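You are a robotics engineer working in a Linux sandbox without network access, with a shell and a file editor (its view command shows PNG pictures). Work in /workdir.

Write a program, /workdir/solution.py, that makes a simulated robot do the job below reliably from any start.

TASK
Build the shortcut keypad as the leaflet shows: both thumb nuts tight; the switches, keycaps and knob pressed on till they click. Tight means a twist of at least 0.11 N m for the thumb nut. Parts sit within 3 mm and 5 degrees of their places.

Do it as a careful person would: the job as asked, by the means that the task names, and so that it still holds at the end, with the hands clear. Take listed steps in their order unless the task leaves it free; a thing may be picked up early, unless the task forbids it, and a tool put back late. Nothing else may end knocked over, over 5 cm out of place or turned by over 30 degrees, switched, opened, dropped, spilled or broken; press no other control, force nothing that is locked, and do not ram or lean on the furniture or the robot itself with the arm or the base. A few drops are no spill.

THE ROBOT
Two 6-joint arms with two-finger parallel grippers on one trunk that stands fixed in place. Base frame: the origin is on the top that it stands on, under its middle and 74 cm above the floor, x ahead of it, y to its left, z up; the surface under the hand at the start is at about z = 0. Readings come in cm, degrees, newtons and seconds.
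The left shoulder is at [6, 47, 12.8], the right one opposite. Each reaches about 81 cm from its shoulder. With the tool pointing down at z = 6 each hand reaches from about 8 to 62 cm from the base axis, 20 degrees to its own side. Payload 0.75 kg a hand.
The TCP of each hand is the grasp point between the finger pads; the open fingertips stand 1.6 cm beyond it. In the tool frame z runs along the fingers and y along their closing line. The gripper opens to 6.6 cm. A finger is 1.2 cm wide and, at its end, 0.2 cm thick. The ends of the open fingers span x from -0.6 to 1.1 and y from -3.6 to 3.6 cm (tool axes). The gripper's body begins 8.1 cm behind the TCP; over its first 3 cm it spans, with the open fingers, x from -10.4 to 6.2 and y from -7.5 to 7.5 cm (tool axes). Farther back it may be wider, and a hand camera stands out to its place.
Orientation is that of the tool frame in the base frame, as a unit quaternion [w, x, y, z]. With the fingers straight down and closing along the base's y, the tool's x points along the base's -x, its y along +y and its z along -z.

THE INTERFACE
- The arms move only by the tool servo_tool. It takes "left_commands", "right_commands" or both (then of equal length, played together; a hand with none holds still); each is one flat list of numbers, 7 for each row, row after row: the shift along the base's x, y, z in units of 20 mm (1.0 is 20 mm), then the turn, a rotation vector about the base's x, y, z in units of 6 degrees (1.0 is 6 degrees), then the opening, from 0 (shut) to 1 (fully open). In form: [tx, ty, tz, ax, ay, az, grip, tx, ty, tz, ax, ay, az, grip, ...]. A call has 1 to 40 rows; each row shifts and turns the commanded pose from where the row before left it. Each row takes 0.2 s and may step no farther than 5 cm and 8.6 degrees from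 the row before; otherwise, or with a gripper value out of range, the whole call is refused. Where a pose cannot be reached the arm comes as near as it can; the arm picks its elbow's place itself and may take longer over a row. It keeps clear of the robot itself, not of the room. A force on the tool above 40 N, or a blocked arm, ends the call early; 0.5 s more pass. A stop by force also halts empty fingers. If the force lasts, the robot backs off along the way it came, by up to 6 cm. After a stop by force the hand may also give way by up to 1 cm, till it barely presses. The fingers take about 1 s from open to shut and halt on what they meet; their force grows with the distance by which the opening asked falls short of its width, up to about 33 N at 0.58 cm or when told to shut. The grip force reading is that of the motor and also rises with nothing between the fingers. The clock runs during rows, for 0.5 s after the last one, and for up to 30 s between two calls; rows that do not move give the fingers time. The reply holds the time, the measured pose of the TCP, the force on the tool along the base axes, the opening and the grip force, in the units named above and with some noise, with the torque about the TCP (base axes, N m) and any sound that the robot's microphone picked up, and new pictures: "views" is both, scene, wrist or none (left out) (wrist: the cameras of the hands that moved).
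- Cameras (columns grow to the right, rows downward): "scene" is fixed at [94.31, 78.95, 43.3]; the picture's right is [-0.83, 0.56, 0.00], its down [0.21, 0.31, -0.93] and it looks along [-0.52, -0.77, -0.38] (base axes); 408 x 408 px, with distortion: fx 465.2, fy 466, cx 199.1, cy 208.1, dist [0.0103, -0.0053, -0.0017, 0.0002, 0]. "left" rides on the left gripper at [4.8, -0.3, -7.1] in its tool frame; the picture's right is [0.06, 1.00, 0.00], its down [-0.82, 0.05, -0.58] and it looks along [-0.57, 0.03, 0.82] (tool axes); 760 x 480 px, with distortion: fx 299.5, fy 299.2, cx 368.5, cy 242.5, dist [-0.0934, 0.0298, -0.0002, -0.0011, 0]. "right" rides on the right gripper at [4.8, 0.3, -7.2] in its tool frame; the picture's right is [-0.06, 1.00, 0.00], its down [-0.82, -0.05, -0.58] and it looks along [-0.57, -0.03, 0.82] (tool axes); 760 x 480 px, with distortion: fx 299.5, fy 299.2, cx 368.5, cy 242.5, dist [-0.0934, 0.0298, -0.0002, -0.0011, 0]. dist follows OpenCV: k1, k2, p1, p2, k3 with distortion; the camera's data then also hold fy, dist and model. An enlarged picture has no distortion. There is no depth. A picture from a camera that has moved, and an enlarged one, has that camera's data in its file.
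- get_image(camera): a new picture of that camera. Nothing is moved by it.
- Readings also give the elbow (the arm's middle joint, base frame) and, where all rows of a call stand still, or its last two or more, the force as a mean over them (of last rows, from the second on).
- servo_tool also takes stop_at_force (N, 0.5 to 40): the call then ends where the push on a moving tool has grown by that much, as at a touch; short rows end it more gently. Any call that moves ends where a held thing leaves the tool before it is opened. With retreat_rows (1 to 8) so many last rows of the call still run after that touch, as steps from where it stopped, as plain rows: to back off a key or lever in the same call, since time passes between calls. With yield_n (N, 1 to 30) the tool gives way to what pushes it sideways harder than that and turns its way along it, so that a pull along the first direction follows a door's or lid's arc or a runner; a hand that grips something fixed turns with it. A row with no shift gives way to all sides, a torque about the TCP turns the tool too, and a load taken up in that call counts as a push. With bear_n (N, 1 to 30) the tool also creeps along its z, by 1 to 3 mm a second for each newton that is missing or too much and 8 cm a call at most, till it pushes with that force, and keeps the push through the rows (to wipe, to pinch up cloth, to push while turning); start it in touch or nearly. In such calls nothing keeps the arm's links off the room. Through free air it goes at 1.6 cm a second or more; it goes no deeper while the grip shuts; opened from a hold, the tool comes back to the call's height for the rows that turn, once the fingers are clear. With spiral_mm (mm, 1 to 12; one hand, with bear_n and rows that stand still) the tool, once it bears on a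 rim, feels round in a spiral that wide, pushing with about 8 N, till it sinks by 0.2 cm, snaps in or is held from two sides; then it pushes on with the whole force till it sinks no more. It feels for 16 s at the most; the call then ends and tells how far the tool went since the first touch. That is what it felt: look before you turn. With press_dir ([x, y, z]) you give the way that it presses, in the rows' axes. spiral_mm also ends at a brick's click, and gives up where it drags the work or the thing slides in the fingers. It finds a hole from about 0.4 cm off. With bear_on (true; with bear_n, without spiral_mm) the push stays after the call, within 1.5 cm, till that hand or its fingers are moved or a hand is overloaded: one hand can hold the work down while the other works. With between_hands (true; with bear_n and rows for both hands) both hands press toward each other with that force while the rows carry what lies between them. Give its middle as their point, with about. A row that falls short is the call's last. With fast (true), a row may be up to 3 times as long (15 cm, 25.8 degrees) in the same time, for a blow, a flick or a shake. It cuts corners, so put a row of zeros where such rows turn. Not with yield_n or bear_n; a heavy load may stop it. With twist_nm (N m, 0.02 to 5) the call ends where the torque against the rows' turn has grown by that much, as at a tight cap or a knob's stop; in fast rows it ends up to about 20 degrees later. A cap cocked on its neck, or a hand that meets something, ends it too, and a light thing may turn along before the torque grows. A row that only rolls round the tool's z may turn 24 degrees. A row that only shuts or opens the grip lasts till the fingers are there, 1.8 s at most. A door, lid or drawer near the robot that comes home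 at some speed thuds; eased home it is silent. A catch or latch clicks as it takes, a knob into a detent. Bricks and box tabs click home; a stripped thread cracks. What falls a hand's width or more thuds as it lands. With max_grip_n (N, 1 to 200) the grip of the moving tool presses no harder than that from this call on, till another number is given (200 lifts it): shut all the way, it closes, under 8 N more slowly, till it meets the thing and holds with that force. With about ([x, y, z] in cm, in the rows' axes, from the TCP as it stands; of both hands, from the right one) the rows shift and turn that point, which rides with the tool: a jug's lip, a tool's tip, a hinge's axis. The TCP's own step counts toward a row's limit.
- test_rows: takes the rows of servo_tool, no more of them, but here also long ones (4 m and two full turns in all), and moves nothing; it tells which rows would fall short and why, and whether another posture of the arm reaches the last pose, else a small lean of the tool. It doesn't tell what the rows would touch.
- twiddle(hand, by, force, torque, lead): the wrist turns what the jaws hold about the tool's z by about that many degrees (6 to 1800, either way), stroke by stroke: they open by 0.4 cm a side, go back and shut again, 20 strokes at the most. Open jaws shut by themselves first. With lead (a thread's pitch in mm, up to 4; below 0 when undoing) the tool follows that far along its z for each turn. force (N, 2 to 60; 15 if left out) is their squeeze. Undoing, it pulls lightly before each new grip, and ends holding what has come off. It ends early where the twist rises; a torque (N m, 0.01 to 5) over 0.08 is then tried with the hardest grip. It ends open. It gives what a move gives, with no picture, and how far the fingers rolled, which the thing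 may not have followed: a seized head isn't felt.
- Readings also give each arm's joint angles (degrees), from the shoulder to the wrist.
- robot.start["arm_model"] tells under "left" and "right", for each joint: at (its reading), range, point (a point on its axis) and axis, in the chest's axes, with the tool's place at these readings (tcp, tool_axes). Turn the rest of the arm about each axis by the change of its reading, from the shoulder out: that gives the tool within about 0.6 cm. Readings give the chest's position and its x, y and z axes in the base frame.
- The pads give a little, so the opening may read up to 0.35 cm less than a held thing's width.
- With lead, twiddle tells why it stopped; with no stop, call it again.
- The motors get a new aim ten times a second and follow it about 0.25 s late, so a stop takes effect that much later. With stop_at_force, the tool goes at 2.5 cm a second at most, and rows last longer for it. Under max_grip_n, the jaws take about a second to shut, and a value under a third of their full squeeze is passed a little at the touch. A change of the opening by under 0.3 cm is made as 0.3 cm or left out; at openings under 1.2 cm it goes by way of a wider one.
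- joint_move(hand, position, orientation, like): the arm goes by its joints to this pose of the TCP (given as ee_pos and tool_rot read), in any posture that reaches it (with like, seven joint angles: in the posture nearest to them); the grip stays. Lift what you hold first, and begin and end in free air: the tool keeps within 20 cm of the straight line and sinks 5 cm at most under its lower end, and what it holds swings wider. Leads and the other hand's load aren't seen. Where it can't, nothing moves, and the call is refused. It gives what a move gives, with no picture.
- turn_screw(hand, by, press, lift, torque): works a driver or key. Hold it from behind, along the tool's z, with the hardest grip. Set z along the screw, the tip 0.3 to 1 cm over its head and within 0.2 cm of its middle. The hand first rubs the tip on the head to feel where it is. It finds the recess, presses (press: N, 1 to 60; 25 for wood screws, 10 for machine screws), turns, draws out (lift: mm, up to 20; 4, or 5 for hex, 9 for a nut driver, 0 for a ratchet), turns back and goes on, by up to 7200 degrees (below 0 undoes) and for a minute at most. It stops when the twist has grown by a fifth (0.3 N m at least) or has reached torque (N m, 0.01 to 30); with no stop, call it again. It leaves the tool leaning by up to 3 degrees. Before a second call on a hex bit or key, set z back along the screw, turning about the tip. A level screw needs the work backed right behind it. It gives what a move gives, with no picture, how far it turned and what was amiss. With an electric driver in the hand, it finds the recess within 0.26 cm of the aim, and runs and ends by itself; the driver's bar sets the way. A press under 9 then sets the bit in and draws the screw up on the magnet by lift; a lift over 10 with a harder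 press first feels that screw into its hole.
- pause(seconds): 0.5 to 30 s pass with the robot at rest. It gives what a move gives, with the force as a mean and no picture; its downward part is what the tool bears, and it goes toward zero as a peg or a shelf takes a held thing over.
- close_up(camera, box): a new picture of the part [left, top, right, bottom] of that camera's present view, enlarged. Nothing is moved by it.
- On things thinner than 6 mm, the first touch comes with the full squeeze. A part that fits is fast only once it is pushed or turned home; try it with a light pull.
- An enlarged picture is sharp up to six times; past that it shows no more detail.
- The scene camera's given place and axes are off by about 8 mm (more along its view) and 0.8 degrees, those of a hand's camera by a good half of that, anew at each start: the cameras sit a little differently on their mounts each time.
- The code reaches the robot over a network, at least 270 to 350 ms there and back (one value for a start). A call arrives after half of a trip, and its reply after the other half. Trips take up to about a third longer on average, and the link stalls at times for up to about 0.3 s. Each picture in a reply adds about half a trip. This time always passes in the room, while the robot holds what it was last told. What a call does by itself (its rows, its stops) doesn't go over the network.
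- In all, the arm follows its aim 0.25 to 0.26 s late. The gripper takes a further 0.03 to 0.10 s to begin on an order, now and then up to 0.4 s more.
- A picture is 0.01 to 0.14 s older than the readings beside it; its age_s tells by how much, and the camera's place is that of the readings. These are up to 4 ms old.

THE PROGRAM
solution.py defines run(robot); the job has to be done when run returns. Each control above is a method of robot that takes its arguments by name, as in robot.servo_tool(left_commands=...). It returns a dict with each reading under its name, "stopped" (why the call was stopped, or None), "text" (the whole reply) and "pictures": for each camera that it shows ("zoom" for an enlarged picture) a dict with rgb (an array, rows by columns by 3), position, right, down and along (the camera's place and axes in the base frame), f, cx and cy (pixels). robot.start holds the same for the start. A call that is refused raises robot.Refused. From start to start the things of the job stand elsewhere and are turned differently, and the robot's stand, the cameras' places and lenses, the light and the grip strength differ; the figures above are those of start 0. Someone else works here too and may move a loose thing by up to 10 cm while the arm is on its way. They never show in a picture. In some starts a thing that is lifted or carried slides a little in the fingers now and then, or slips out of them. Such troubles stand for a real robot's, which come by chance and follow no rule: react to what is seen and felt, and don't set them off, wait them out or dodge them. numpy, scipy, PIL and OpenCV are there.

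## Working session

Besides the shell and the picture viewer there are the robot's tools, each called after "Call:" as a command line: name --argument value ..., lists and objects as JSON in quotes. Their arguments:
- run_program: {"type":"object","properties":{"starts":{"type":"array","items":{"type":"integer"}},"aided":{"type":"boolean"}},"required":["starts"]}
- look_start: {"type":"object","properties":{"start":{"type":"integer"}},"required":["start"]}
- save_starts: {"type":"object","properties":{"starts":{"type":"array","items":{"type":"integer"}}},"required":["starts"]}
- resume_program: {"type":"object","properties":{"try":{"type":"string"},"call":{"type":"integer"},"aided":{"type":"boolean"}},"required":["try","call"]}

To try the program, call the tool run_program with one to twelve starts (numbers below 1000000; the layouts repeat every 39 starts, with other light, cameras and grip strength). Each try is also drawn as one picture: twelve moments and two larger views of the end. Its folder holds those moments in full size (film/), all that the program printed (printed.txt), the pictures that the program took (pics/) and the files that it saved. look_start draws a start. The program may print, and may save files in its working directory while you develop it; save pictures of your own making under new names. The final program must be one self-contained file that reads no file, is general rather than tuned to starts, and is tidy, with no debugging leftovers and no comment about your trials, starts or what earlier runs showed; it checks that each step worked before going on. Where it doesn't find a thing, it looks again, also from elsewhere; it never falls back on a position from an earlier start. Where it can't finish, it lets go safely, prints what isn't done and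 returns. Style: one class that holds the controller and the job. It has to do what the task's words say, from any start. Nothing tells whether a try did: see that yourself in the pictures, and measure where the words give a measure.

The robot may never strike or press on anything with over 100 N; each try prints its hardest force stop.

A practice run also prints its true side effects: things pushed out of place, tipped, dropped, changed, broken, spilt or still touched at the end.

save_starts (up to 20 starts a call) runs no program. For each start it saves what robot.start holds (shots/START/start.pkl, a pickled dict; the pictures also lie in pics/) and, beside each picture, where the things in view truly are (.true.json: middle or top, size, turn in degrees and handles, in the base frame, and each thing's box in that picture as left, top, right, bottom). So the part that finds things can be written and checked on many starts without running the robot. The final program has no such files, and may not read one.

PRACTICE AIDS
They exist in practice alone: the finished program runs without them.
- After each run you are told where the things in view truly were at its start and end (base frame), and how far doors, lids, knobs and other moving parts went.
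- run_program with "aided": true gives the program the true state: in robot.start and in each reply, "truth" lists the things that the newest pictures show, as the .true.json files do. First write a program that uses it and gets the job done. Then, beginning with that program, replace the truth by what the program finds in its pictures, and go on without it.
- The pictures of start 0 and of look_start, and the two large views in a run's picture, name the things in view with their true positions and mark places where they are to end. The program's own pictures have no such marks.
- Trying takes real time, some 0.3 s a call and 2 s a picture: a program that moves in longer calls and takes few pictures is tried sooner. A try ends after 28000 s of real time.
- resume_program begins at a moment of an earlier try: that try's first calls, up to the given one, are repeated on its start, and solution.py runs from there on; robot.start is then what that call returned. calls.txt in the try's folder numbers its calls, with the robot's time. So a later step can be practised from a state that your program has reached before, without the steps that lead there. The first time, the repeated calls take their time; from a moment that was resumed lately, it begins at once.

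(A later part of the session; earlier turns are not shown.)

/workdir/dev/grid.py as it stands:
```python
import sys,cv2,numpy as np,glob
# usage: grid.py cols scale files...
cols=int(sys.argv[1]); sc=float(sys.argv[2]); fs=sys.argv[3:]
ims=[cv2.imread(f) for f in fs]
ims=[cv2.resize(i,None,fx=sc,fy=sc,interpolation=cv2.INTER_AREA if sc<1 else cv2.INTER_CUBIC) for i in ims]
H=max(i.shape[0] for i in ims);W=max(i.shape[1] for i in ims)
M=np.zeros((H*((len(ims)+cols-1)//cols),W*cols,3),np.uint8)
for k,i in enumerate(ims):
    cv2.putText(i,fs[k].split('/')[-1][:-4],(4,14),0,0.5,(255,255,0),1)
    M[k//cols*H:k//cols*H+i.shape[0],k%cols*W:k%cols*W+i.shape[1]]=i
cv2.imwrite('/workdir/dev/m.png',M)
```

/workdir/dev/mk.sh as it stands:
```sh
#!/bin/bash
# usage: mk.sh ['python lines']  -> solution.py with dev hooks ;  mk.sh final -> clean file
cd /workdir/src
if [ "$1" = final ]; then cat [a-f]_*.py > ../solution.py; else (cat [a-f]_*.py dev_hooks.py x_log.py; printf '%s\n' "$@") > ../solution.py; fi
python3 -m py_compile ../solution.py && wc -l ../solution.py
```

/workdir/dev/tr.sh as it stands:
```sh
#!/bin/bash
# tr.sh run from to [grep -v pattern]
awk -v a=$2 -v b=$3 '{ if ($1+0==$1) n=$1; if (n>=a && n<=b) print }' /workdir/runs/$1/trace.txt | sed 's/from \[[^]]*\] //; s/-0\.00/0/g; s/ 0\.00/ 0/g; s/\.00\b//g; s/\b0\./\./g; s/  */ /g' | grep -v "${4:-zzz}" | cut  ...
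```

```bash
cd /workdir; for s in 48 50 55; do grep -h "find_la\|find_lea\|Stopped" runs/039_start$s/trace.txt | sed 's/  */ /g; s/(\[.*\])//' | cut -c1-140; grep "fit leaflet" runs/039_start$s/trace.txt | sort -k20 | tail -1 | sed 's/  */ /g' | cut -c1-200; done; dev/mk.sh
```

```text
 3 10.5 find_large right tray ..  -90.00 -> [48.52 -33.63 0.00 -0.00 -0.00 82.41]
 8 25.9 find_large left tray ..  90.00 -> [51.52 19.40 0.00 -0.00 -0.00 89.43]
 12 37.4 find_leaflet -> [25.54 13.12 0.00 -0.00 -0.00 98.07]
 15 46.1 find_large right case ..  70.00 -> [51.22 -6.09 0.00 -0.00 -0.00 111.72]
 12 37.4 . fit leaflet [25.54 13.12 -0.01 -0.12 -0.03 98.07] from [23.16 13.65 0.00 105.00] share 1.00 n 70 true [19.0, -9.2, 13.3] 97.0 0 d [-0.07 0.17]
 3 10.0 find_large right tray ..  -90.00 -> [52.75 -33.60 0.00 -0.00 -0.00 81.00]
 8 25.4 find_large left tray ..  90.00 -> [53.33 19.10 0.00 -0.00 -0.00 86.97]
 12 36.7 find_leaflet -> [29.30 16.91 0.00 -0.00 -0.00 96.26]
 15 46.1 find_large right case ..  70.00 -> [51.68 -7.28 0.00 -0.00 -0.00 99.38]
 12 36.7 . fit leaflet [29.30 16.91 0.00 -0.52 -0.01 96.26] from [29.87 18.49 0.00 95.00] share 1.00 n 90 true [22.3, -5.5, 13.3] 97.0 0 d [-0.31 0.48]
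 3 10.0 find_large right tray ..  -90.00 -> [52.02 -35.84 0.00 -0.00 -0.00 101.50]
 8 26.2 find_large left tray ..  90.00 -> [51.46 18.88 0.00 -0.00 -0.00 92.95]
 18 51.0 find_leaflet -> [37.24 8.22 0.00 -0.00 -0.00 76.60]
 21 59.2 find_large right case ..  70.00 -> [49.22 -8.13 0.00 -0.00 -0.00 101.22]
 12 37.2 . fit leaflet [34.45 8.82 0.01 0.01 0.03 76.73] from [35.39 10.45 0.00 75.00] share 0.69 n 52 true [23.5, -9.7, 13.3] 77.0 0 d [-3.26 0.30]
1833 ../solution.py
```

Call:
run_program --starts '[130,131,132,133,134,135,136,137,138,139,140,141]' --aided false

```text
start 130: the program ran to its end; ended at 1435 s after 718 calls; force stops 0; side effects: none; picture: runs/040_start130/film.png
truly, at the start (base frame, cm): keypad case middle [50.0, -7.3, 1.6], turned 68.0 degrees; brass weight middle [60.1, -37.2, 0.9], turned 74.0 degrees; keypad board middle [54.3, -35.5, 2.0], turned 74.0 degrees; switch plate middle [47.4, -33.5, 1.5], turned 74.0 degrees; thumb nut middle [56.5, 11.1, 1.1], turned 86.0 degrees; thumb nut middle [57.0, 17.6, 1.1], turned 86.0 degrees; key switch middle [50.5, 11.0, 1.2], turned 86.0 degrees; key switch middle [50.9, 16.0, 1.2], turned 86.0 degrees; key switch middle [51.3, 21.0, 1.2], turned 86.0 degrees; key switch middle [51.6, 26.0, 1.2], turned 86.0 degrees; red keycap middle [45.5, 21.4, 1.0], turned 86.0 degrees; yellow keycap middle [44.7, 11.4, 1.0], turned 86.0 degrees; green keycap middle [45.8, 26.4, 1.0], turned 86.0 degrees; blue keycap middle [45.1, 16.4, 1.0], turned 86.0 degrees; volume knob middle [57.5, 24.5, 1.3], turned 86.0 degrees; leaflet middle [21.4, -5.1, 13.3], turned 75.0 degrees
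truly, at the end (base frame, cm): keypad case middle [28.8, 24.4, 1.6], turned 2.0 degrees; switch plate middle [28.8, 24.4, 2.0], turned 2.0 degrees; thumb nut middle [37.4, 25.2, 3.0], turned -108.0 degrees; red keycap middle [23.4, 24.3, 3.5], turned 1.0 degrees; yellow keycap middle [25.8, 24.4, 3.5], turned 1.0 degrees; green keycap middle [28.2, 24.4, 3.5], turned 2.0 degrees; blue keycap middle [30.6, 24.5, 3.5], turned 1.0 degrees; volume knob middle [33.9, 24.6, 3.3], turned -120.0 degrees; yellow t-shirt middle [33.0, 40.1, 2.9], its own corners (two of the hem, then the upper outer ends) [[29.5, 43.0, 0.2], [35.3, 41.9, 0.1], [41.5, 43.4, 0.1], [28.1, 36.5, 0.1]], the middle of its top edge [37.9, 37.9, 2.3], 20% lying open; keypad board tray middle [53.4, -35.2, 0.7], turned 73.0 degrees; keypad switch tray middle [51.9, 18.4, 0.6], turned 86.0 degrees; folded yellow t-shirt middle [49.2, 64.7, 3.5], turned 91.0 degrees; folded yellow t-shirt middle [48.2, 64.3, 1.4], turned 89.0 degrees; shirt tray middle [49.5, 64.2, 0.6], turned 90.0 degrees; leaflet middle [21.9, -6.1, 13.3], turned 74.0 degrees
The keypad is built.
mounted 14 cpu 73

start 131: the program ran to its end; ended at 1959 s after 933 calls; force stops 1, the hardest at 43 N; side effects: none; picture: runs/040_start131/film.png
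truly, at the start (base frame, cm): keypad case middle [52.4, -2.3, 1.6], turned 86.0 degrees; brass weight middle [57.4, -31.7, 0.9], turned 79.0 degrees; keypad board middle [51.5, -30.6, 2.0], turned 79.0 degrees; switch plate middle [44.4, -29.2, 1.5], turned 79.0 degrees; thumb nut middle [55.6, 16.4, 1.1], turned 86.0 degrees; thumb nut middle [56.1, 22.9, 1.1], turned 86.0 degrees; key switch middle [49.6, 16.4, 1.2], turned 86.0 degrees; key switch middle [50.0, 21.3, 1.2], turned 86.0 degrees; key switch middle [50.3, 26.3, 1.2], turned 86.0 degrees; key switch middle [50.7, 31.3, 1.2], turned 86.0 degrees; red keycap middle [44.5, 26.8, 1.0], turned 86.0 degrees; yellow keycap middle [43.8, 16.8, 1.0], turned 86.0 degrees; green keycap middle [44.9, 31.7, 1.0], turned 86.0 degrees; blue keycap middle [44.2, 21.8, 1.0], turned 86.0 degrees; volume knob middle [56.6, 29.9, 1.3], turned 86.0 degrees; leaflet middle [21.2, 0.3, 13.3], turned 81.0 degrees
truly, at the end (base frame, cm): keypad case middle [29.0, 30.8, 1.6], turned -3.0 degrees; switch plate middle [28.9, 30.8, 2.0], turned -3.0 degrees; thumb nut middle [20.4, 31.8, 3.0], turned -16.0 degrees; thumb nut middle [37.6, 30.8, 3.0], turned -14.0 degrees; key switch middle [30.7, 30.7, 2.5], turned -3.0 degrees; key switch middle [26.0, 31.0, 2.5], turned -3.0 degrees; key switch middle [23.6, 31.1, 2.5], turned -3.0 degrees; red keycap middle [23.6, 31.1, 3.5], turned -3.0 degrees; yellow keycap middle [26.0, 31.0, 3.5], turned -3.0 degrees; green keycap middle [28.3, 30.8, 3.5], turned -3.0 degrees; blue keycap middle [30.7, 30.7, 3.5], turned -4.0 degrees; volume knob middle [34.0, 30.5, 3.4], turned -8.0 degrees; yellow t-shirt middle [33.0, 45.2, 2.7], its own corners (two of the hem, then the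 upper outer ends) [[29.5, 48.0, 0.2], [35.3, 46.9, 0.1], [41.5, 48.4, 0.1], [28.1, 41.5, 0.1]], the middle of its top edge [37.8, 42.6, 2.2], 20% lying open; keypad board tray middle [50.7, -30.4, 0.7], turned 79.0 degrees; keypad switch tray middle [50.9, 23.8, 0.6], turned 86.0 degrees; leaflet middle [21.2, 0.3, 13.3], turned 81.0 degrees
Setback with the switch plate: the right hand was stopped (stopped in row 8 (right hand): the held thing left the tool; the commanded pose is now the measured one).
Setback with the key switch: the left hand was stopped (stopped in row 5 (left hand): the force on the tool passed its limit at 43 N (the readings are from after the stop); the commanded pose is now the measured one).
Setback with the key switch: the key switch is not where it seemed to be.
Setback with the knob: the knob is not where it was expected.
Setback with the knob: the knob is not where it was expected.
Setback with the knob: the knob is not where it was expected.
Setback with the knob: the knob is not where it was expected.
Setback with the knob: the knob is not where it was expected.
Setback with the knob: the knob is not where it was expected.
Setback with the knob: the knob is not where it was expected.
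Setback with the knob: the knob is not where it was expected.
Setback with the knob: the knob is not where it was expected.
Setback with the knob: the knob is not where it was expected.
Setback with the knob: the knob is not where it was expected.
Setback with the knob: the knob is not where it was expected.
Setback with the knob: the knob is not where it was expected.
Setback with the knob: the knob is not where it was expected.
Setback with the knob: the knob is not where it was expected.
Setback with the knob: the knob is not where it seemed to be.
Stopped, as the knob could not be mounted. Not mounted: knob.
mounted 13 cpu 147

start 132: the program ran to its end; ended at 1399 s after 755 calls; force stops 0; side effects: none; picture: runs/040_start132/film.png
truly, at the start (base frame, cm): keypad case middle [48.8, 3.8, 1.6], turned 87.0 degrees; brass weight middle [59.6, -21.6, 0.9], turned 103.0 degrees; keypad board middle [53.7, -23.0, 2.0], turned 103.0 degrees; switch plate middle [46.7, -24.7, 1.5], turned 103.0 degrees; thumb nut middle [60.0, 22.8, 1.1], turned 97.0 degrees; thumb nut middle [59.2, 29.2, 1.1], turned 97.0 degrees; key switch middle [54.1, 21.5, 1.2], turned 97.0 degrees; key switch middle [53.5, 26.5, 1.2], turned 97.0 degrees; key switch middle [52.9, 31.5, 1.2], turned 97.0 degrees; key switch middle [52.3, 36.4, 1.2], turned 97.0 degrees; red keycap middle [47.1, 30.8, 1.0], turned 97.0 degrees; yellow keycap middle [48.3, 20.8, 1.0], turned 97.0 degrees; green keycap middle [46.5, 35.7, 1.0], turned 97.0 degrees; blue keycap middle [47.7, 25.8, 1.0], turned 97.0 degrees; volume knob middle [58.3, 36.2, 1.3], turned 97.0 degrees; leaflet middle [20.9, 4.2, 13.3], turned 94.0 degrees
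truly, at the end (base frame, cm): keypad case middle [40.4, 4.6, 1.6], turned 80.0 degrees; switch plate middle [40.4, 4.6, 2.0], turned 80.0 degrees; thumb nut middle [38.4, -3.8, 3.0], turned 67.0 degrees; thumb nut middle [41.4, 13.2, 3.0], turned 66.0 degrees; key switch middle [40.3, 4.0, 2.5], turned 80.0 degrees; key switch middle [39.9, 1.7, 2.5], turned 80.0 degrees; key switch middle [39.4, -0.7, 2.5], turned 80.0 degrees; key switch middle [40.7, 6.4, 2.5], turned 80.0 degrees; red keycap middle [39.4, -0.7, 3.5], turned 79.0 degrees; yellow keycap middle [39.9, 1.7, 3.5], turned 79.0 degrees; green keycap middle [40.3, 4.0, 3.5], turned 81.0 degrees; blue keycap middle [40.7, 6.4, 3.5], turned 80.0 degrees; volume knob middle [41.3, 9.7, 3.3], turned 79.0 degrees; keypad switch tray middle [54.0, 29.1, 0.6], turned 97.0 degrees; yellow t-shirt middle [32.9, 50.2, 3.1], its own corners (two of the hem, then the upper outer ends) [[29.5, 53.0, 0.2], [35.3, 51.9, 0.1], [41.5, 53.4, 0.1], [28.1, 46.5, 0.1]], the middle of its top edge [38.5, 48.6, 2.2], 20% lying open; keypad board tray middle [53.0, -23.2, 0.7], turned 103.0 degrees
Setback with the red keycap: the red keycap is not where it was expected.
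The keypad is built.
mounted 14 cpu 67

start 133: the program ran to its end; ended at 1559 s after 797 calls; force stops 0; side effects: none; picture: runs/040_start133/film.png
truly, at the start (base frame, cm): keypad case middle [49.5, -8.0, 1.6], turned 102.0 degrees; brass weight middle [58.7, -34.7, 0.9], turned 100.0 degrees; keypad board middle [52.7, -35.7, 2.0], turned 100.0 degrees; switch plate middle [45.7, -36.9, 1.5], turned 100.0 degrees; thumb nut middle [56.7, 12.0, 1.1], turned 90.0 degrees; thumb nut middle [56.7, 18.5, 1.1], turned 90.0 degrees; key switch middle [50.7, 11.5, 1.2], turned 90.0 degrees; key switch middle [50.7, 16.5, 1.2], turned 90.0 degrees; key switch middle [50.7, 21.5, 1.2], turned 90.0 degrees; key switch middle [50.7, 26.5, 1.2], turned 90.0 degrees; red keycap middle [44.9, 21.5, 1.0], turned 90.0 degrees; yellow keycap middle [44.9, 11.5, 1.0], turned 90.0 degrees; green keycap middle [44.9, 26.5, 1.0], turned 90.0 degrees; blue keycap middle [44.9, 16.5, 1.0], turned 90.0 degrees; volume knob middle [56.7, 25.5, 1.3], turned 90.0 degrees; leaflet middle [23.5, -9.7, 13.3], turned 77.0 degrees
truly, at the end (base frame, cm): keypad case middle [28.4, 22.1, 1.6], turned 0.0 degrees; switch plate middle [28.4, 22.0, 2.0], turned 1.0 degrees; thumb nut middle [19.8, 22.5, 3.0], turned -34.0 degrees; thumb nut middle [37.0, 22.6, 3.0], turned -13.0 degrees; key switch middle [25.5, 22.0, 2.5], turned 0.0 degrees; red keycap middle [23.1, 22.0, 3.5], turned 0.0 degrees; yellow keycap middle [25.5, 22.0, 3.5], turned 1.0 degrees; green keycap middle [27.8, 22.0, 3.5], turned 0.0 degrees; blue keycap middle [30.2, 22.1, 3.5], turned 0.0 degrees; volume knob middle [33.6, 22.1, 3.3], turned 1.0 degrees; yellow t-shirt middle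 [32.9, 40.2, 3.1], its own corners (two of the hem, then the upper outer ends) [[29.5, 43.0, 0.2], [35.3, 41.9, 0.1], [41.5, 43.4, 0.1], [28.1, 36.5, 0.1]], the middle of its top edge [38.5, 38.6, 2.2], 20% lying open; keypad board tray middle [52.0, -35.9, 0.7], turned 100.0 degrees; keypad switch tray middle [51.5, 19.0, 0.6], turned 90.0 degrees; leaflet middle [23.5, -9.7, 13.3], turned 77.0 degrees
The keypad is built.
mounted 14 cpu 78

start 134: the program ran to its end; ended at 1507 s after 780 calls; force stops 0; side effects: none; picture: runs/040_start134/film.png
truly, at the start (base frame, cm): keypad case middle [50.8, 2.8, 1.6], turned 97.0 degrees; brass weight middle [57.2, -23.0, 0.9], turned 92.0 degrees; keypad board middle [51.2, -23.3, 2.0], turned 92.0 degrees; switch plate middle [44.0, -23.6, 1.5], turned 92.0 degrees; thumb nut middle [56.3, 21.9, 1.1], turned 94.0 degrees; thumb nut middle [55.9, 28.4, 1.1], turned 94.0 degrees; key switch middle [50.4, 21.0, 1.2], turned 94.0 degrees; key switch middle [50.0, 26.0, 1.2], turned 94.0 degrees; key switch middle [49.7, 31.0, 1.2], turned 94.0 degrees; key switch middle [49.4, 36.0, 1.2], turned 94.0 degrees; red keycap middle [43.9, 30.6, 1.0], turned 94.0 degrees; yellow keycap middle [44.6, 20.6, 1.0], turned 94.0 degrees; green keycap middle [43.6, 35.6, 1.0], turned 94.0 degrees; blue keycap middle [44.3, 25.6, 1.0], turned 94.0 degrees; volume knob middle [55.4, 35.4, 1.3], turned 94.0 degrees; leaflet middle [21.5, 5.2, 13.3], turned 89.0 degrees
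truly, at the end (base frame, cm): keypad case middle [36.6, 6.6, 1.6], turned 90.0 degrees; switch plate middle [36.6, 6.7, 2.0], turned 90.0 degrees; thumb nut middle [36.1, -2.0, 3.0], turned 76.0 degrees; thumb nut middle [36.2, 15.2, 3.0], turned 73.0 degrees; key switch middle [36.6, 1.3, 2.5], turned 90.0 degrees; key switch middle [36.6, 8.5, 2.5], turned 90.0 degrees; red keycap middle [36.6, 1.3, 3.5], turned 90.0 degrees; yellow keycap middle [36.6, 3.7, 3.5], turned 89.0 degrees; green keycap middle [36.6, 6.1, 3.5], turned 90.0 degrees; blue keycap middle [36.6, 8.5, 3.5], turned 90.0 degrees; volume knob middle [36.6, 11.7, 3.3], turned 78.0 degrees; keypad switch tray middle [50.7, 28.6, 0.6], turned 94.0 degrees; yellow t-shirt middle [32.9, 50.2, 3.1], its own corners (two of the hem, then the upper outer ends) [[29.5, 53.0, 0.2], [35.3, 51.9, 0.1], [41.5, 53.4, 0.1], [28.1, 46.5, 0.1]], the middle of its top edge [38.5, 48.6, 2.2], 20% lying open; keypad board tray middle [50.4, -23.3, 0.7], turned 92.0 degrees; leaflet middle [21.5, 5.2, 13.3], turned 89.0 degrees; folded yellow t-shirt middle [49.2, 74.7, 3.5], turned 91.0 degrees
Setback with the switch plate: the right hand was stopped (stopped in row 6 (right hand): the held thing left the tool; the commanded pose is now the measured one).
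The keypad is built.
mounted 14 cpu 74

start 135: the program ran to its end; ended at 1631 s after 842 calls; force stops 0; side effects: none; picture: runs/040_start135/film.png
truly, at the start (base frame, cm): keypad case middle [50.0, 2.8, 1.6], turned 82.0 degrees; brass weight middle [58.6, -24.7, 0.9], turned 81.0 degrees; keypad board middle [52.7, -23.8, 2.0], turned 81.0 degrees; switch plate middle [45.6, -22.6, 1.5], turned 81.0 degrees; thumb nut middle [59.3, 22.9, 1.1], turned 99.0 degrees; thumb nut middle [58.3, 29.3, 1.1], turned 99.0 degrees; key switch middle [53.4, 21.5, 1.2], turned 99.0 degrees; key switch middle [52.7, 26.4, 1.2], turned 99.0 degrees; key switch middle [51.9, 31.4, 1.2], turned 99.0 degrees; key switch middle [51.2, 36.3, 1.2], turned 99.0 degrees; red keycap middle [46.2, 30.5, 1.0], turned 99.0 degrees; yellow keycap middle [47.7, 20.6, 1.0], turned 99.0 degrees; green keycap middle [45.4, 35.4, 1.0], turned 99.0 degrees; blue keycap middle [46.9, 25.5, 1.0], turned 99.0 degrees; volume knob middle [57.3, 36.2, 1.3], turned 99.0 degrees; leaflet middle [18.3, 0.9, 13.3], turned 95.0 degrees
truly, at the end (base frame, cm): keypad case middle [36.8, 4.4, 1.6], turned 93.0 degrees; switch plate middle [36.8, 4.4, 2.0], turned 93.0 degrees; thumb nut middle [36.7, -4.2, 3.0], turned 83.0 degrees; thumb nut middle [35.8, 12.9, 3.0], turned 81.0 degrees; key switch middle [36.8, 3.8, 2.5], turned 93.0 degrees; key switch middle [36.7, 6.2, 2.5], turned 93.0 degrees; red keycap middle [37.1, -1.0, 3.5], turned 93.0 degrees; yellow keycap middle [36.9, 1.4, 3.5], turned 93.0 degrees; green keycap middle [36.8, 3.8, 3.5], turned 93.0 degrees; blue keycap middle [36.7, 6.1, 3.6], turned 94.0 degrees; volume knob middle [36.5,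 9.5, 3.3], turned 98.0 degrees; keypad switch tray middle [53.1, 29.0, 0.6], turned 99.0 degrees; yellow t-shirt middle [32.9, 50.2, 3.1], its own corners (two of the hem, then the upper outer ends) [[29.5, 53.0, 0.2], [35.3, 51.9, 0.1], [41.5, 53.4, 0.1], [28.1, 46.5, 0.1]], the middle of its top edge [38.5, 48.6, 2.2], 20% lying open; keypad board tray middle [52.1, -23.6, 0.7], turned 81.0 degrees; leaflet middle [18.3, 0.9, 13.3], turned 95.0 degrees
Setback with the knob: the knob does not go onto its seat.
Setback with the knob: the knob is not where it seemed to be.
Setback with the knob: the knob does not go onto its seat.
The keypad is built.
mounted 14 cpu 74

start 136: the program ran to its end; ended at 2536 s after 1205 calls; force stops 0; side effects: none; picture: runs/040_start136/film.png
truly, at the start (base frame, cm): keypad case middle [51.7, -7.3, 1.6], turned 75.0 degrees; brass weight middle [59.8, -35.3, 0.9], turned 77.0 degrees; keypad board middle [54.0, -34.0, 2.0], turned 77.0 degrees; switch plate middle [47.0, -32.3, 1.5], turned 77.0 degrees; thumb nut middle [57.1, 11.9, 1.1], turned 92.0 degrees; thumb nut middle [56.8, 18.4, 1.1], turned 92.0 degrees; key switch middle [51.1, 11.2, 1.2], turned 92.0 degrees; key switch middle [50.9, 16.2, 1.2], turned 92.0 degrees; key switch middle [50.7, 21.2, 1.2], turned 92.0 degrees; key switch middle [50.4, 26.2, 1.2], turned 92.0 degrees; red keycap middle [44.9, 20.9, 1.0], turned 92.0 degrees; yellow keycap middle [45.3, 10.9, 1.0], turned 92.0 degrees; green keycap middle [44.7, 25.9, 1.0], turned 92.0 degrees; blue keycap middle [45.1, 15.9, 1.0], turned 92.0 degrees; volume knob middle [56.5, 25.4, 1.3], turned 92.0 degrees; leaflet middle [21.4, -8.7, 13.3], turned 86.0 degrees
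truly, at the end (base frame, cm): keypad case middle [38.9, 6.5, 1.6], turned 104.0 degrees; brass weight middle [38.8, 6.5, 1.0], turned 104.0 degrees; keypad board middle [38.9, 6.4, 2.3], turned 104.0 degrees; switch plate middle [38.9, 6.5, 2.0], turned 104.0 degrees; thumb nut middle [40.4, -2.0, 3.0], turned 71.0 degrees; thumb nut middle [36.4, 14.7, 3.0], turned 87.0 degrees; key switch middle [39.0, 5.9, 2.5], turned 104.0 degrees; key switch middle [41.3, -0.1, 3.0], turned -10.0 degrees; key switch middle [40.2, 1.3, 2.5], turned 104.0 degrees; key switch middle [39.6, 3.6, 2.5], turned 104.0 degrees; red keycap middle [45.2, 20.7, 1.0], turned 94.0 degrees; yellow keycap middle [45.9, 10.7, 1.0], turned 94.0 degrees; green keycap middle [44.9, 25.7, 1.0], turned 94.0 degrees; blue keycap middle [45.5, 15.7, 1.0], turned 94.0 degrees; volume knob middle [56.7, 25.5, 1.3], turned 94.0 degrees; keypad board tray middle [53.2, -33.8, 0.7], turned 77.0 degrees
Setback with the key switch: the key switch does not go onto its seat.
Setback with the key switch: the key switch does not go onto its seat.
Setback with the key switch: the key switch is not where it was expected.
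Setback with the key switch: the key switch is not where it seemed to be.
Setback with the key switch: the key switch is not where it seemed to be.
Setback with the key switch: the key switch is not where it seemed to be.
Setback with the key switch: the key switch is not where it seemed to be.
Setback with the key switch: the fingers do not get down beside the key switch.
Setback with the key switch: the fingers do not get down beside the key switch.
Setback with the key switch: the fingers do not get down beside the key switch.
Setback with the key switch: the key switch is not where it seemed to be.
Setback with the key switch: the fingers do not get down beside the key switch.
Setback with the key switch: the key switch is not where it was expected.
Setback with the key switch: the fingers do not get down beside the key switch.
Setback with the key switch: the key switch is not where it was expected.
Setback with the key switch: the key switch is not where it was expected.
Setback with the key switch: the key switch is not where it was expected.
Setback with the key switch: the key switch is not where it was expected.
Setback with the key switch: the key switch is not where it seemed to be.
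Stopped, as the key switch could not be mounted. Not mounted: key switch, red keycap, yellow keycap, green keycap, blue keycap, knob.
mounted 8 cpu 321

start 137: the program ran to its end; ended at 1588 s after 819 calls; force stops 0; side effects: none; picture: runs/040_start137/film.png
truly, at the start (base frame, cm): keypad case middle [50.8, -6.7, 1.6], turned 89.0 degrees; brass weight middle [60.2, -31.6, 0.9], turned 100.0 degrees; keypad board middle [54.2, -32.7, 2.0], turned 100.0 degrees; switch plate middle [47.1, -33.9, 1.5], turned 100.0 degrees; thumb nut middle [55.8, 11.0, 1.1], turned 83.0 degrees; thumb nut middle [56.6, 17.4, 1.1], turned 83.0 degrees; key switch middle [49.8, 11.3, 1.2], turned 83.0 degrees; key switch middle [50.4, 16.2, 1.2], turned 83.0 degrees; key switch middle [51.1, 21.2, 1.2], turned 83.0 degrees; key switch middle [51.7, 26.2, 1.2], turned 83.0 degrees; red keycap middle [45.3, 22.0, 1.0], turned 83.0 degrees; yellow keycap middle [44.0, 12.0, 1.0], turned 83.0 degrees; green keycap middle [46.0, 26.9, 1.0], turned 83.0 degrees; blue keycap middle [44.7, 17.0, 1.0], turned 83.0 degrees; volume knob middle [57.6, 24.4, 1.3], turned 83.0 degrees; leaflet middle [22.5, -7.8, 13.3], turned 87.0 degrees
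truly, at the end (base frame, cm): keypad case middle [29.1, 23.4, 1.6], turned -3.0 degrees; switch plate middle [29.1, 23.4, 2.0], turned -3.0 degrees; thumb nut middle [20.6, 24.3, 3.0], turned -38.0 degrees; thumb nut middle [37.8, 23.5, 3.0], turned -107.0 degrees; key switch middle [26.1, 23.6, 2.5], turned -3.0 degrees; red keycap middle [23.7, 23.7, 3.5], turned -3.0 degrees; yellow keycap middle [26.1, 23.6, 3.5], turned -2.0 degrees; green keycap middle [28.5, 23.5, 3.5], turned -3.0 degrees; blue keycap middle [30.9, 23.4, 3.5], turned -3.0 degrees; volume knob middle [34.2, 23.2, 3.3], turned -122.0 degrees; yellow t-shirt middle [32.9, 40.2, 3.1], its own corners (two of the hem, then the upper outer ends) [[29.5, 43.0, 0.2], [35.3, 41.9, 0.1], [41.5, 43.4, 0.1], [28.1, 36.5, 0.1]], the middle of its top edge [38.5, 38.6, 2.2], 20% lying open; keypad board tray middle [53.5, -32.8, 0.7], turned 100.0 degrees; keypad switch tray middle [51.6, 18.6, 0.6], turned 83.0 degrees; shirt tray middle [49.5, 64.2, 0.6], turned 90.0 degrees; leaflet middle [22.5, -7.8, 13.3], turned 87.0 degrees
The keypad is built.
mounted 14 cpu 74

start 138: the program ran to its end; ended at 2069 s after 1052 calls; force stops 0; side effects: none; picture: runs/040_start138/film.png
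truly, at the start (base frame, cm): keypad case middle [47.1, -6.5, 1.6], turned 112.0 degrees; brass weight middle [51.2, -32.5, 0.9], turned 96.0 degrees; keypad board middle [45.2, -33.2, 2.0], turned 96.0 degrees; switch plate middle [38.1, -34.0, 1.5], turned 96.0 degrees; thumb nut middle [53.3, 11.6, 1.1], turned 87.0 degrees; thumb nut middle [53.6, 18.1, 1.1], turned 87.0 degrees; key switch middle [47.2, 11.4, 1.2], turned 87.0 degrees; key switch middle [47.5, 16.4, 1.2], turned 87.0 degrees; key switch middle [47.8, 21.4, 1.2], turned 87.0 degrees; key switch middle [48.1, 26.4, 1.2], turned 87.0 degrees; red keycap middle [42.0, 21.7, 1.0], turned 87.0 degrees; yellow keycap middle [41.5, 11.7, 1.0], turned 87.0 degrees; green keycap middle [42.3, 26.7, 1.0], turned 87.0 degrees; blue keycap middle [41.7, 16.7, 1.0], turned 87.0 degrees; volume knob middle [54.0, 25.0, 1.3], turned 87.0 degrees; leaflet middle [16.6, -9.0, 13.3], turned 88.0 degrees
truly, at the end (base frame, cm): keypad case middle [32.3, 0.4, 1.6], turned 90.0 degrees; brass weight middle [32.4, 0.4, 1.0], turned 90.0 degrees; switch plate middle [32.3, 0.4, 2.0], turned 90.0 degrees; thumb nut middle [31.8, -8.2, 3.0], turned 78.0 degrees; thumb nut middle [31.8, 9.0, 3.0], turned 75.0 degrees; key switch middle [32.3, -0.2, 2.5], turned 90.0 degrees; key switch middle [32.3, -2.6, 2.5], turned 90.0 degrees; key switch middle [32.3, -5.0, 2.5], turned 90.0 degrees; key switch middle [32.3, 2.2, 2.5], turned 90.0 degrees; red keycap middle [32.3, -5.0, 3.5], turned 90.0 degrees; yellow keycap middle [32.3, -2.6, 3.5], turned 90.0 degrees; green keycap middle [32.3, -0.2, 3.5], turned 0.0 degrees; blue keycap middle [32.3, 2.2, 3.5], turned 90.0 degrees; volume knob middle [32.3, 5.5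, 3.3], turned 90.0 degrees; keypad board tray middle [44.5, -33.3, 0.7], turned 96.0 degrees; yellow t-shirt middle [27.9, 40.2, 3.1], its own corners (two of the hem, then the upper outer ends) [[24.5, 43.0, 0.2], [30.3, 41.9, 0.1], [36.5, 43.4, 0.1], [23.1, 36.5, 0.1]], the middle of its top edge [33.5, 38.6, 2.2], 20% lying open
Setback with the green keycap: the green keycap is not where it was expected.
Setback with the green keycap: the green keycap is not where it was expected.
Setback with the green keycap: the green keycap is not where it was expected.
Setback with the green keycap: the green keycap is not where it was expected.
Setback with the green keycap: the green keycap is not where it was expected.
Setback with the green keycap: the green keycap is not where it was expected.
Setback with the green keycap: the green keycap is not where it was expected.
Setback with the green keycap: the green keycap is not where it was expected.
Setback with the green keycap: the green keycap is not where it was expected.
Setback with the green keycap: the green keycap is not where it was expected.
Setback with the green keycap: the green keycap sits askew in the fingers.
The keypad is built.
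mounted 14 cpu 119

start 139: the program ran to its end; ended at 76 s after 24 calls; force stops 0; side effects: none; picture: runs/040_start139/film.png
truly, at the start (base frame, cm): keypad case middle [51.1, -6.3, 1.6], turned 83.0 degrees; brass weight middle [55.7, -32.2, 0.9], turned 116.0 degrees; keypad board middle [50.3, -34.8, 2.0], turned 116.0 degrees; switch plate middle [43.9, -38.0, 1.5], turned 116.0 degrees; thumb nut middle [57.3, 12.2, 1.1], turned 94.0 degrees; thumb nut middle [56.8, 18.7, 1.1], turned 94.0 degrees; key switch middle [51.4, 11.2, 1.2], turned 94.0 degrees; key switch middle [51.0, 16.2, 1.2], turned 94.0 degrees; key switch middle [50.6, 21.2, 1.2], turned 94.0 degrees; key switch middle [50.2, 26.2, 1.2], turned 94.0 degrees; red keycap middle [44.8, 20.8, 1.0], turned 94.0 degrees; yellow keycap middle [45.6, 10.8, 1.0], turned 94.0 degrees; green keycap middle [44.4, 25.7, 1.0], turned 94.0 degrees; blue keycap middle [45.2, 15.8, 1.0], turned 94.0 degrees; volume knob middle [56.3, 25.7, 1.3], turned 94.0 degrees; leaflet middle [17.7, -8.3, 13.3], turned 96.0 degrees
truly, at the end (base frame, cm): keypad case middle [51.1, -6.3, 1.6], turned 83.0 degrees; brass weight middle [55.7, -32.2, 0.9], turned 116.0 degrees; keypad board middle [50.3, -34.8, 2.0], turned 116.0 degrees; switch plate middle [43.9, -38.0, 1.5], turned 116.0 degrees; thumb nut middle [57.3, 12.2, 1.1], turned 94.0 degrees; thumb nut middle [56.8, 18.7, 1.1], turned 94.0 degrees; key switch middle [51.4, 11.2, 1.2], turned 94.0 degrees; key switch middle [51.0, 16.2, 1.2], turned 94.0 degrees; key switch middle [50.6, 21.2, 1.2], turned 94.0 degrees; key switch middle [50.2, 26.2, 1.2], turned 94.0 degrees; red keycap middle [44.8, 20.8, 1.0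], turned 94.0 degrees; yellow keycap middle [45.6, 10.8, 1.0], turned 94.0 degrees; green keycap middle [44.4, 25.7, 1.0], turned 94.0 degrees; blue keycap middle [45.2, 15.8, 1.0], turned 94.0 degrees; volume knob middle [56.3, 25.7, 1.3], turned 94.0 degrees; yellow t-shirt middle [32.9, 40.2, 3.1], its own corners (two of the hem, then the upper outer ends) [[29.5, 43.0, 0.2], [35.3, 41.9, 0.1], [41.5, 43.4, 0.1], [28.1, 36.5, 0.1]], the middle of its top edge [38.5, 38.6, 2.2], 20% lying open
Stopped, as the tray is nowhere to be seen. Not mounted: brass weight, board, switch plate, thumb nut, thumb nut, key switch, key switch, key switch, key switch, red keycap, yellow keycap, green keycap, blue keycap, knob.
mounted 0 cpu 15

start 140: the program ran to its end; ended at 1585 s after 837 calls; force stops 0; side effects: none; picture: runs/040_start140/film.png
truly, at the start (base frame, cm): keypad case middle [48.8, -7.3, 1.6], turned 93.0 degrees; brass weight middle [59.6, -34.8, 0.9], turned 82.0 degrees; keypad board middle [53.6, -34.0, 2.0], turned 82.0 degrees; switch plate middle [46.5, -33.0, 1.5], turned 82.0 degrees; thumb nut middle [56.5, 13.0, 1.1], turned 96.0 degrees; thumb nut middle [55.8, 19.5, 1.1], turned 96.0 degrees; key switch middle [50.6, 11.9, 1.2], turned 96.0 degrees; key switch middle [50.0, 16.8, 1.2], turned 96.0 degrees; key switch middle [49.5, 21.8, 1.2], turned 96.0 degrees; key switch middle [48.9, 26.8, 1.2], turned 96.0 degrees; red keycap middle [43.7, 21.2, 1.0], turned 96.0 degrees; yellow keycap middle [44.8, 11.2, 1.0], turned 96.0 degrees; green keycap middle [43.1, 26.1, 1.0], turned 96.0 degrees; blue keycap middle [44.3, 16.2, 1.0], turned 96.0 degrees; volume knob middle [55.0, 26.5, 1.3], turned 96.0 degrees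; leaflet middle [18.6, -7.1, 13.3], turned 95.0 degrees
truly, at the end (base frame, cm): keypad case middle [33.3, 1.7, 1.6], turned 95.0 degrees; switch plate middle [33.2, 1.7, 2.0], turned 94.0 degrees; thumb nut middle [33.4, -6.9, 3.0], turned 76.0 degrees; thumb nut middle [32.1, 10.3, 3.0], turned 82.0 degrees; key switch middle [33.1, 3.5, 2.5], turned 95.0 degrees; red keycap middle [33.6, -3.7, 3.5], turned 95.0 degrees; yellow keycap middle [33.5, -1.3, 3.5], turned 94.0 degrees; green keycap middle [33.3, 1.1, 3.5], turned 94.0 degrees; blue keycap middle [33.1, 3.5, 3.5], turned 94.0 degrees; volume knob middle [32.9, 6.8, 3.3], turned 94.0 degrees; yellow t-shirt middle [32.9, 40.2, 3.1], its own corners (two of the hem, then the upper outer ends) [[29.5, 43.0, 0.2], [35.3, 41.9, 0.1], [41.5, 43.4, 0.1], [28.1, 36.5, 0.1]], the middle of its top edge [38.5, 38.6, 2.2], 20% lying open; keypad board tray middle [52.9, -33.9, 0.7], turned 82.0 degrees; keypad switch tray middle [50.7, 19.4, 0.6], turned 96.0 degrees; leaflet middle [18.6, -7.1, 13.3], turned 95.0 degrees
Setback with the thumb nut: the thumb nut is not where it was expected.
Setback with the knob: the knob does not go onto its seat.
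The keypad is built.
mounted 14 cpu 78

start 141: the program ran to its end; ended at 1613 s after 838 calls; force stops 0; side effects: none; picture: runs/040_start141/film.png
truly, at the start (base frame, cm): keypad case middle [48.8, -5.9, 1.6], turned 74.0 degrees; brass weight middle [56.0, -32.3, 0.9], turned 101.0 degrees; keypad board middle [50.1, -33.4, 2.0], turned 101.0 degrees; switch plate middle [43.0, -34.7, 1.5], turned 101.0 degrees; thumb nut middle [56.7, 12.0, 1.1], turned 90.0 degrees; thumb nut middle [56.7, 18.5, 1.1], turned 90.0 degrees; key switch middle [50.7, 11.5, 1.2], turned 90.0 degrees; key switch middle [50.7, 16.5, 1.2], turned 90.0 degrees; key switch middle [50.7, 21.5, 1.2], turned 90.0 degrees; key switch middle [50.7, 26.5, 1.2], turned 90.0 degrees; red keycap middle [44.9, 21.5, 1.0], turned 90.0 degrees; yellow keycap middle [44.9, 11.5, 1.0], turned 90.0 degrees; green keycap middle [44.9, 26.5, 1.0], turned 90.0 degrees; blue keycap middle [44.9, 16.5, 1.0], turned 90.0 degrees; volume knob middle [56.7, 25.5, 1.3], turned 90.0 degrees; leaflet middle [19.5, -4.8, 13.3], turned 95.0 degrees
truly, at the end (base frame, cm): keypad case middle [34.9, 3.1, 1.6], turned 94.0 degrees; switch plate middle [34.9, 3.1, 2.0], turned 94.0 degrees; thumb nut middle [35.0, -5.5, 3.0], turned 60.0 degrees; thumb nut middle [33.8, 11.6, 3.0], turned 81.0 degrees; key switch middle [34.7, 4.9, 2.5], turned 94.0 degrees; red keycap middle [35.3, -2.3, 3.5], turned 94.0 degrees; yellow keycap middle [35.1, 0.1, 3.5], turned 94.0 degrees; green keycap middle [34.9, 2.5, 3.5], turned 94.0 degrees; blue keycap middle [34.7, 4.9, 3.5], turned 94.0 degrees; volume knob middle [34.5, 8.1, 3.3], turned 94.0 degrees; yellow t-shirt middle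 [32.9, 40.2, 3.1], its own corners (two of the hem, then the upper outer ends) [[29.5, 43.0, 0.2], [35.3, 41.9, 0.1], [41.5, 43.4, 0.1], [28.1, 36.5, 0.1]], the middle of its top edge [38.5, 38.6, 2.2], 20% lying open; keypad board tray middle [49.3, -33.5, 0.7], turned 101.0 degrees; keypad switch tray middle [51.1, 19.0, 0.6], turned 89.0 degrees; folded yellow t-shirt middle [49.2, 64.7, 3.5], turned 91.0 degrees; folded yellow t-shirt middle [48.2, 64.3, 1.4], turned 89.0 degrees; shirt tray middle [49.5, 64.2, 0.6], turned 90.0 degrees
Setback with the yellow keycap: the yellow keycap is not where it was expected.
Setback with the knob: the knob does not go onto its seat.
Setback with the knob: the knob does not go onto its seat.
The keypad is built.
mounted 14 cpu 66
```

```bash
cd /workdir; W=170 dev/tr.sh 040_start139 0 24 '> mv' | head -50; cd dev;  python3 grid.py 3 .66 $(ls ../runs/040_start139/v*.jpg | head -9)
```

```text
 0 .0 survey
 3 11.4 . fit tray [49.49 -34.80 .10 1.10 .49 114.82] share .94 n 147 
 3 11.4 . fit tray [62 -28.68 .24 -.50 .62 114.68] share .54 n 59 
 3 11.4 . fit tray [38.25 -39.90 .06 .08 .15 114.92] share .55 n 84 
 3 11.4 . fit tray [59.27 -22.67 .02 -.06 .06 114.70] share .37 n 41 
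 3 11.4 . fit tray [47.50 -30.46 .20 .91 .59 114.85] share .51 n 72 
 3 11.4 . fit tray [49.49 -34.80 .10 1.11 .49 114.82] share .94 n 147 
 3 11.4 . level [49.63 -35.11 0 0 0 114.82] twist [-1.20 -.17 0] lift -.11
 3 11.4 find_large right tray .. ([50 -36.50 0 0 0 114],[50 -26.50 0 0 0 90]) -90 -> [49.63 -35.11 0 0 0 114.82]
 3 11.4 square_up right
 5 16.5 . fit tray [49.73 -35.53 .02 -.06 -.26 114.68] share .97 n 116 
 5 16.5 . level [49.66 -35.51 0 0 0 114.68] twist [-1.07 .06 0] lift -.07
 8 26.7 . fit tray [49.57 18.63 .24 -3.85 6.95 96.71] share .94 n 159 
 8 26.7 . fit tray [54.91 19.29 -.22 -3.31 3.95 97.33] share .42 n 76 
 8 26.7 . fit tray [42.87 17.63 .58 .36 7.15 96.48] share .44 n 73 
 8 26.7 . fit tray [49.94 11.08 .80 -2.75 -.61 96.93] share .47 n 59 
 8 26.7 . fit tray [49.58 18.63 .24 -3.85 6.96 96.71] share .94 n 159 
 10 32.0 . fit tray [50.38 18.11 .86 -4.94 5.79 97.65] share .98 n 124 
 10 32.0 . fit tray [57.65 18.79 .03 .12 -.31 94.99] share .26 n 30 
 10 32.0 . fit tray [50.59 13.36 1.20 -4.09 .01 97.96] share .65 n 79 
 10 32.0 . fit tray [43.74 37.76 -.31 -1.80 .48 85.76] share .35 n 44 
 10 32.0 . fit tray [50.38 18.11 .86 -4.94 5.80 97.65] share .98 n 124 
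 12 37.8 . fit tray [49.48 18.57 -.14 -4.17 6.86 97.60] share .97 n 146 
 12 37.8 . fit tray [42.71 17.47 .31 -.29 7.16 97.36] share .43 n 65 
 12 37.8 . fit tray [54.88 19.26 -.86 -3.93 6.68 97.61] share .48 n 80 
 12 37.8 . fit tray [49.48 18.57 -.14 -4.17 6.86 97.61] share .97 n 146 
 14 43.5 . fit tray [50.23 18.11 .97 -4.57 6.13 97.12] share 1 n 143 
 14 43.5 . fit tray [43.02 17.57 .04 .14 -.17 94.80] share .23 n 32 
 14 43.5 . fit tray [55.57 18.53 .56 -1.67 6.29 96.83] share .48 n 69 
 14 43.5 . fit tray [50.23 18.11 .97 -4.57 6.14 97.12] share 1 n 143 
 16 48.1 . fit tray [47.26 19.38 -.17 -.22 .17 99.48] share .51 n 75 
 16 48.1 . fit tray [41.41 18.41 -.16 -.78 2.17 99.03] share .48 n 63 
 16 48.1 . fit tray [30.77 16.92 .06 -.07 0 97.99] share .33 n 34 
 18 55.1 . fit tray [50.18 18.05 .49 -5.11 6.02 98.10] share .99 n 139 
 18 55.1 . fit tray [50.51 13.28 1.02 -4.19 .47 98.28] share .54 n 71 
 18 55.1 . fit tray [55.54 18.46 .19 .98 1.35 96.38] share .33 n 45 
 18 55.1 . fit tray [50.18 18.05 .49 -5.11 6.02 98.10] share .99 n 139 
 20 62.8 . fit tray [49.32 19.29 -.73 -2.80 6.75 98.45] share .90 n 141 
 20 62.8 . fit tray [42.30 18.19 .18 -2.03 6.80 98.40] share .48 n 67 
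 20 62.8 . fit tray [54.53 20.05 -1.36 -2.72 6.32 98.39] share .42 n 65 
 20 62.8 . fit tray [31.24 16.17 .04 -.13 -.18 98.62] share .30 n 31 
 20 62.8 . fit tray [50.77 9.60 -1.14 -1.87 3.35 98.48] share .36 n 55 
 20 62.8 . fit tray [49.32 19.28 -.73 -2.77 6.76 98.45] share .90 n 141 
 22 68.6 . fit tray [50.17 18.40 .87 -4.10 6.11 97.04] share 1 n 151 
 22 68.6 . fit tray [43.07 17.51 1.75 -3.49 6.12 97.02] share .65 n 79 
 22 68.6 . fit tray [31.68 16.55 .01 .04 -.05 96.54] share .35 n 34 
 22 68.6 . fit tray [48.49 28.43 -.15 -3.24 -.35 97.21] share .39 n 65 
 22 68.6 . fit tray [50.17 18.40 .87 -4.10 6.11 97.04] share 1 n 151 
 22 68.6 recover
Stopped, as the tray is nowhere to be seen. Not mounted: brass weight, board, switch plate, thumb nut, thumb nut, key switch, key switch, key switch, key switch, red keyc
```

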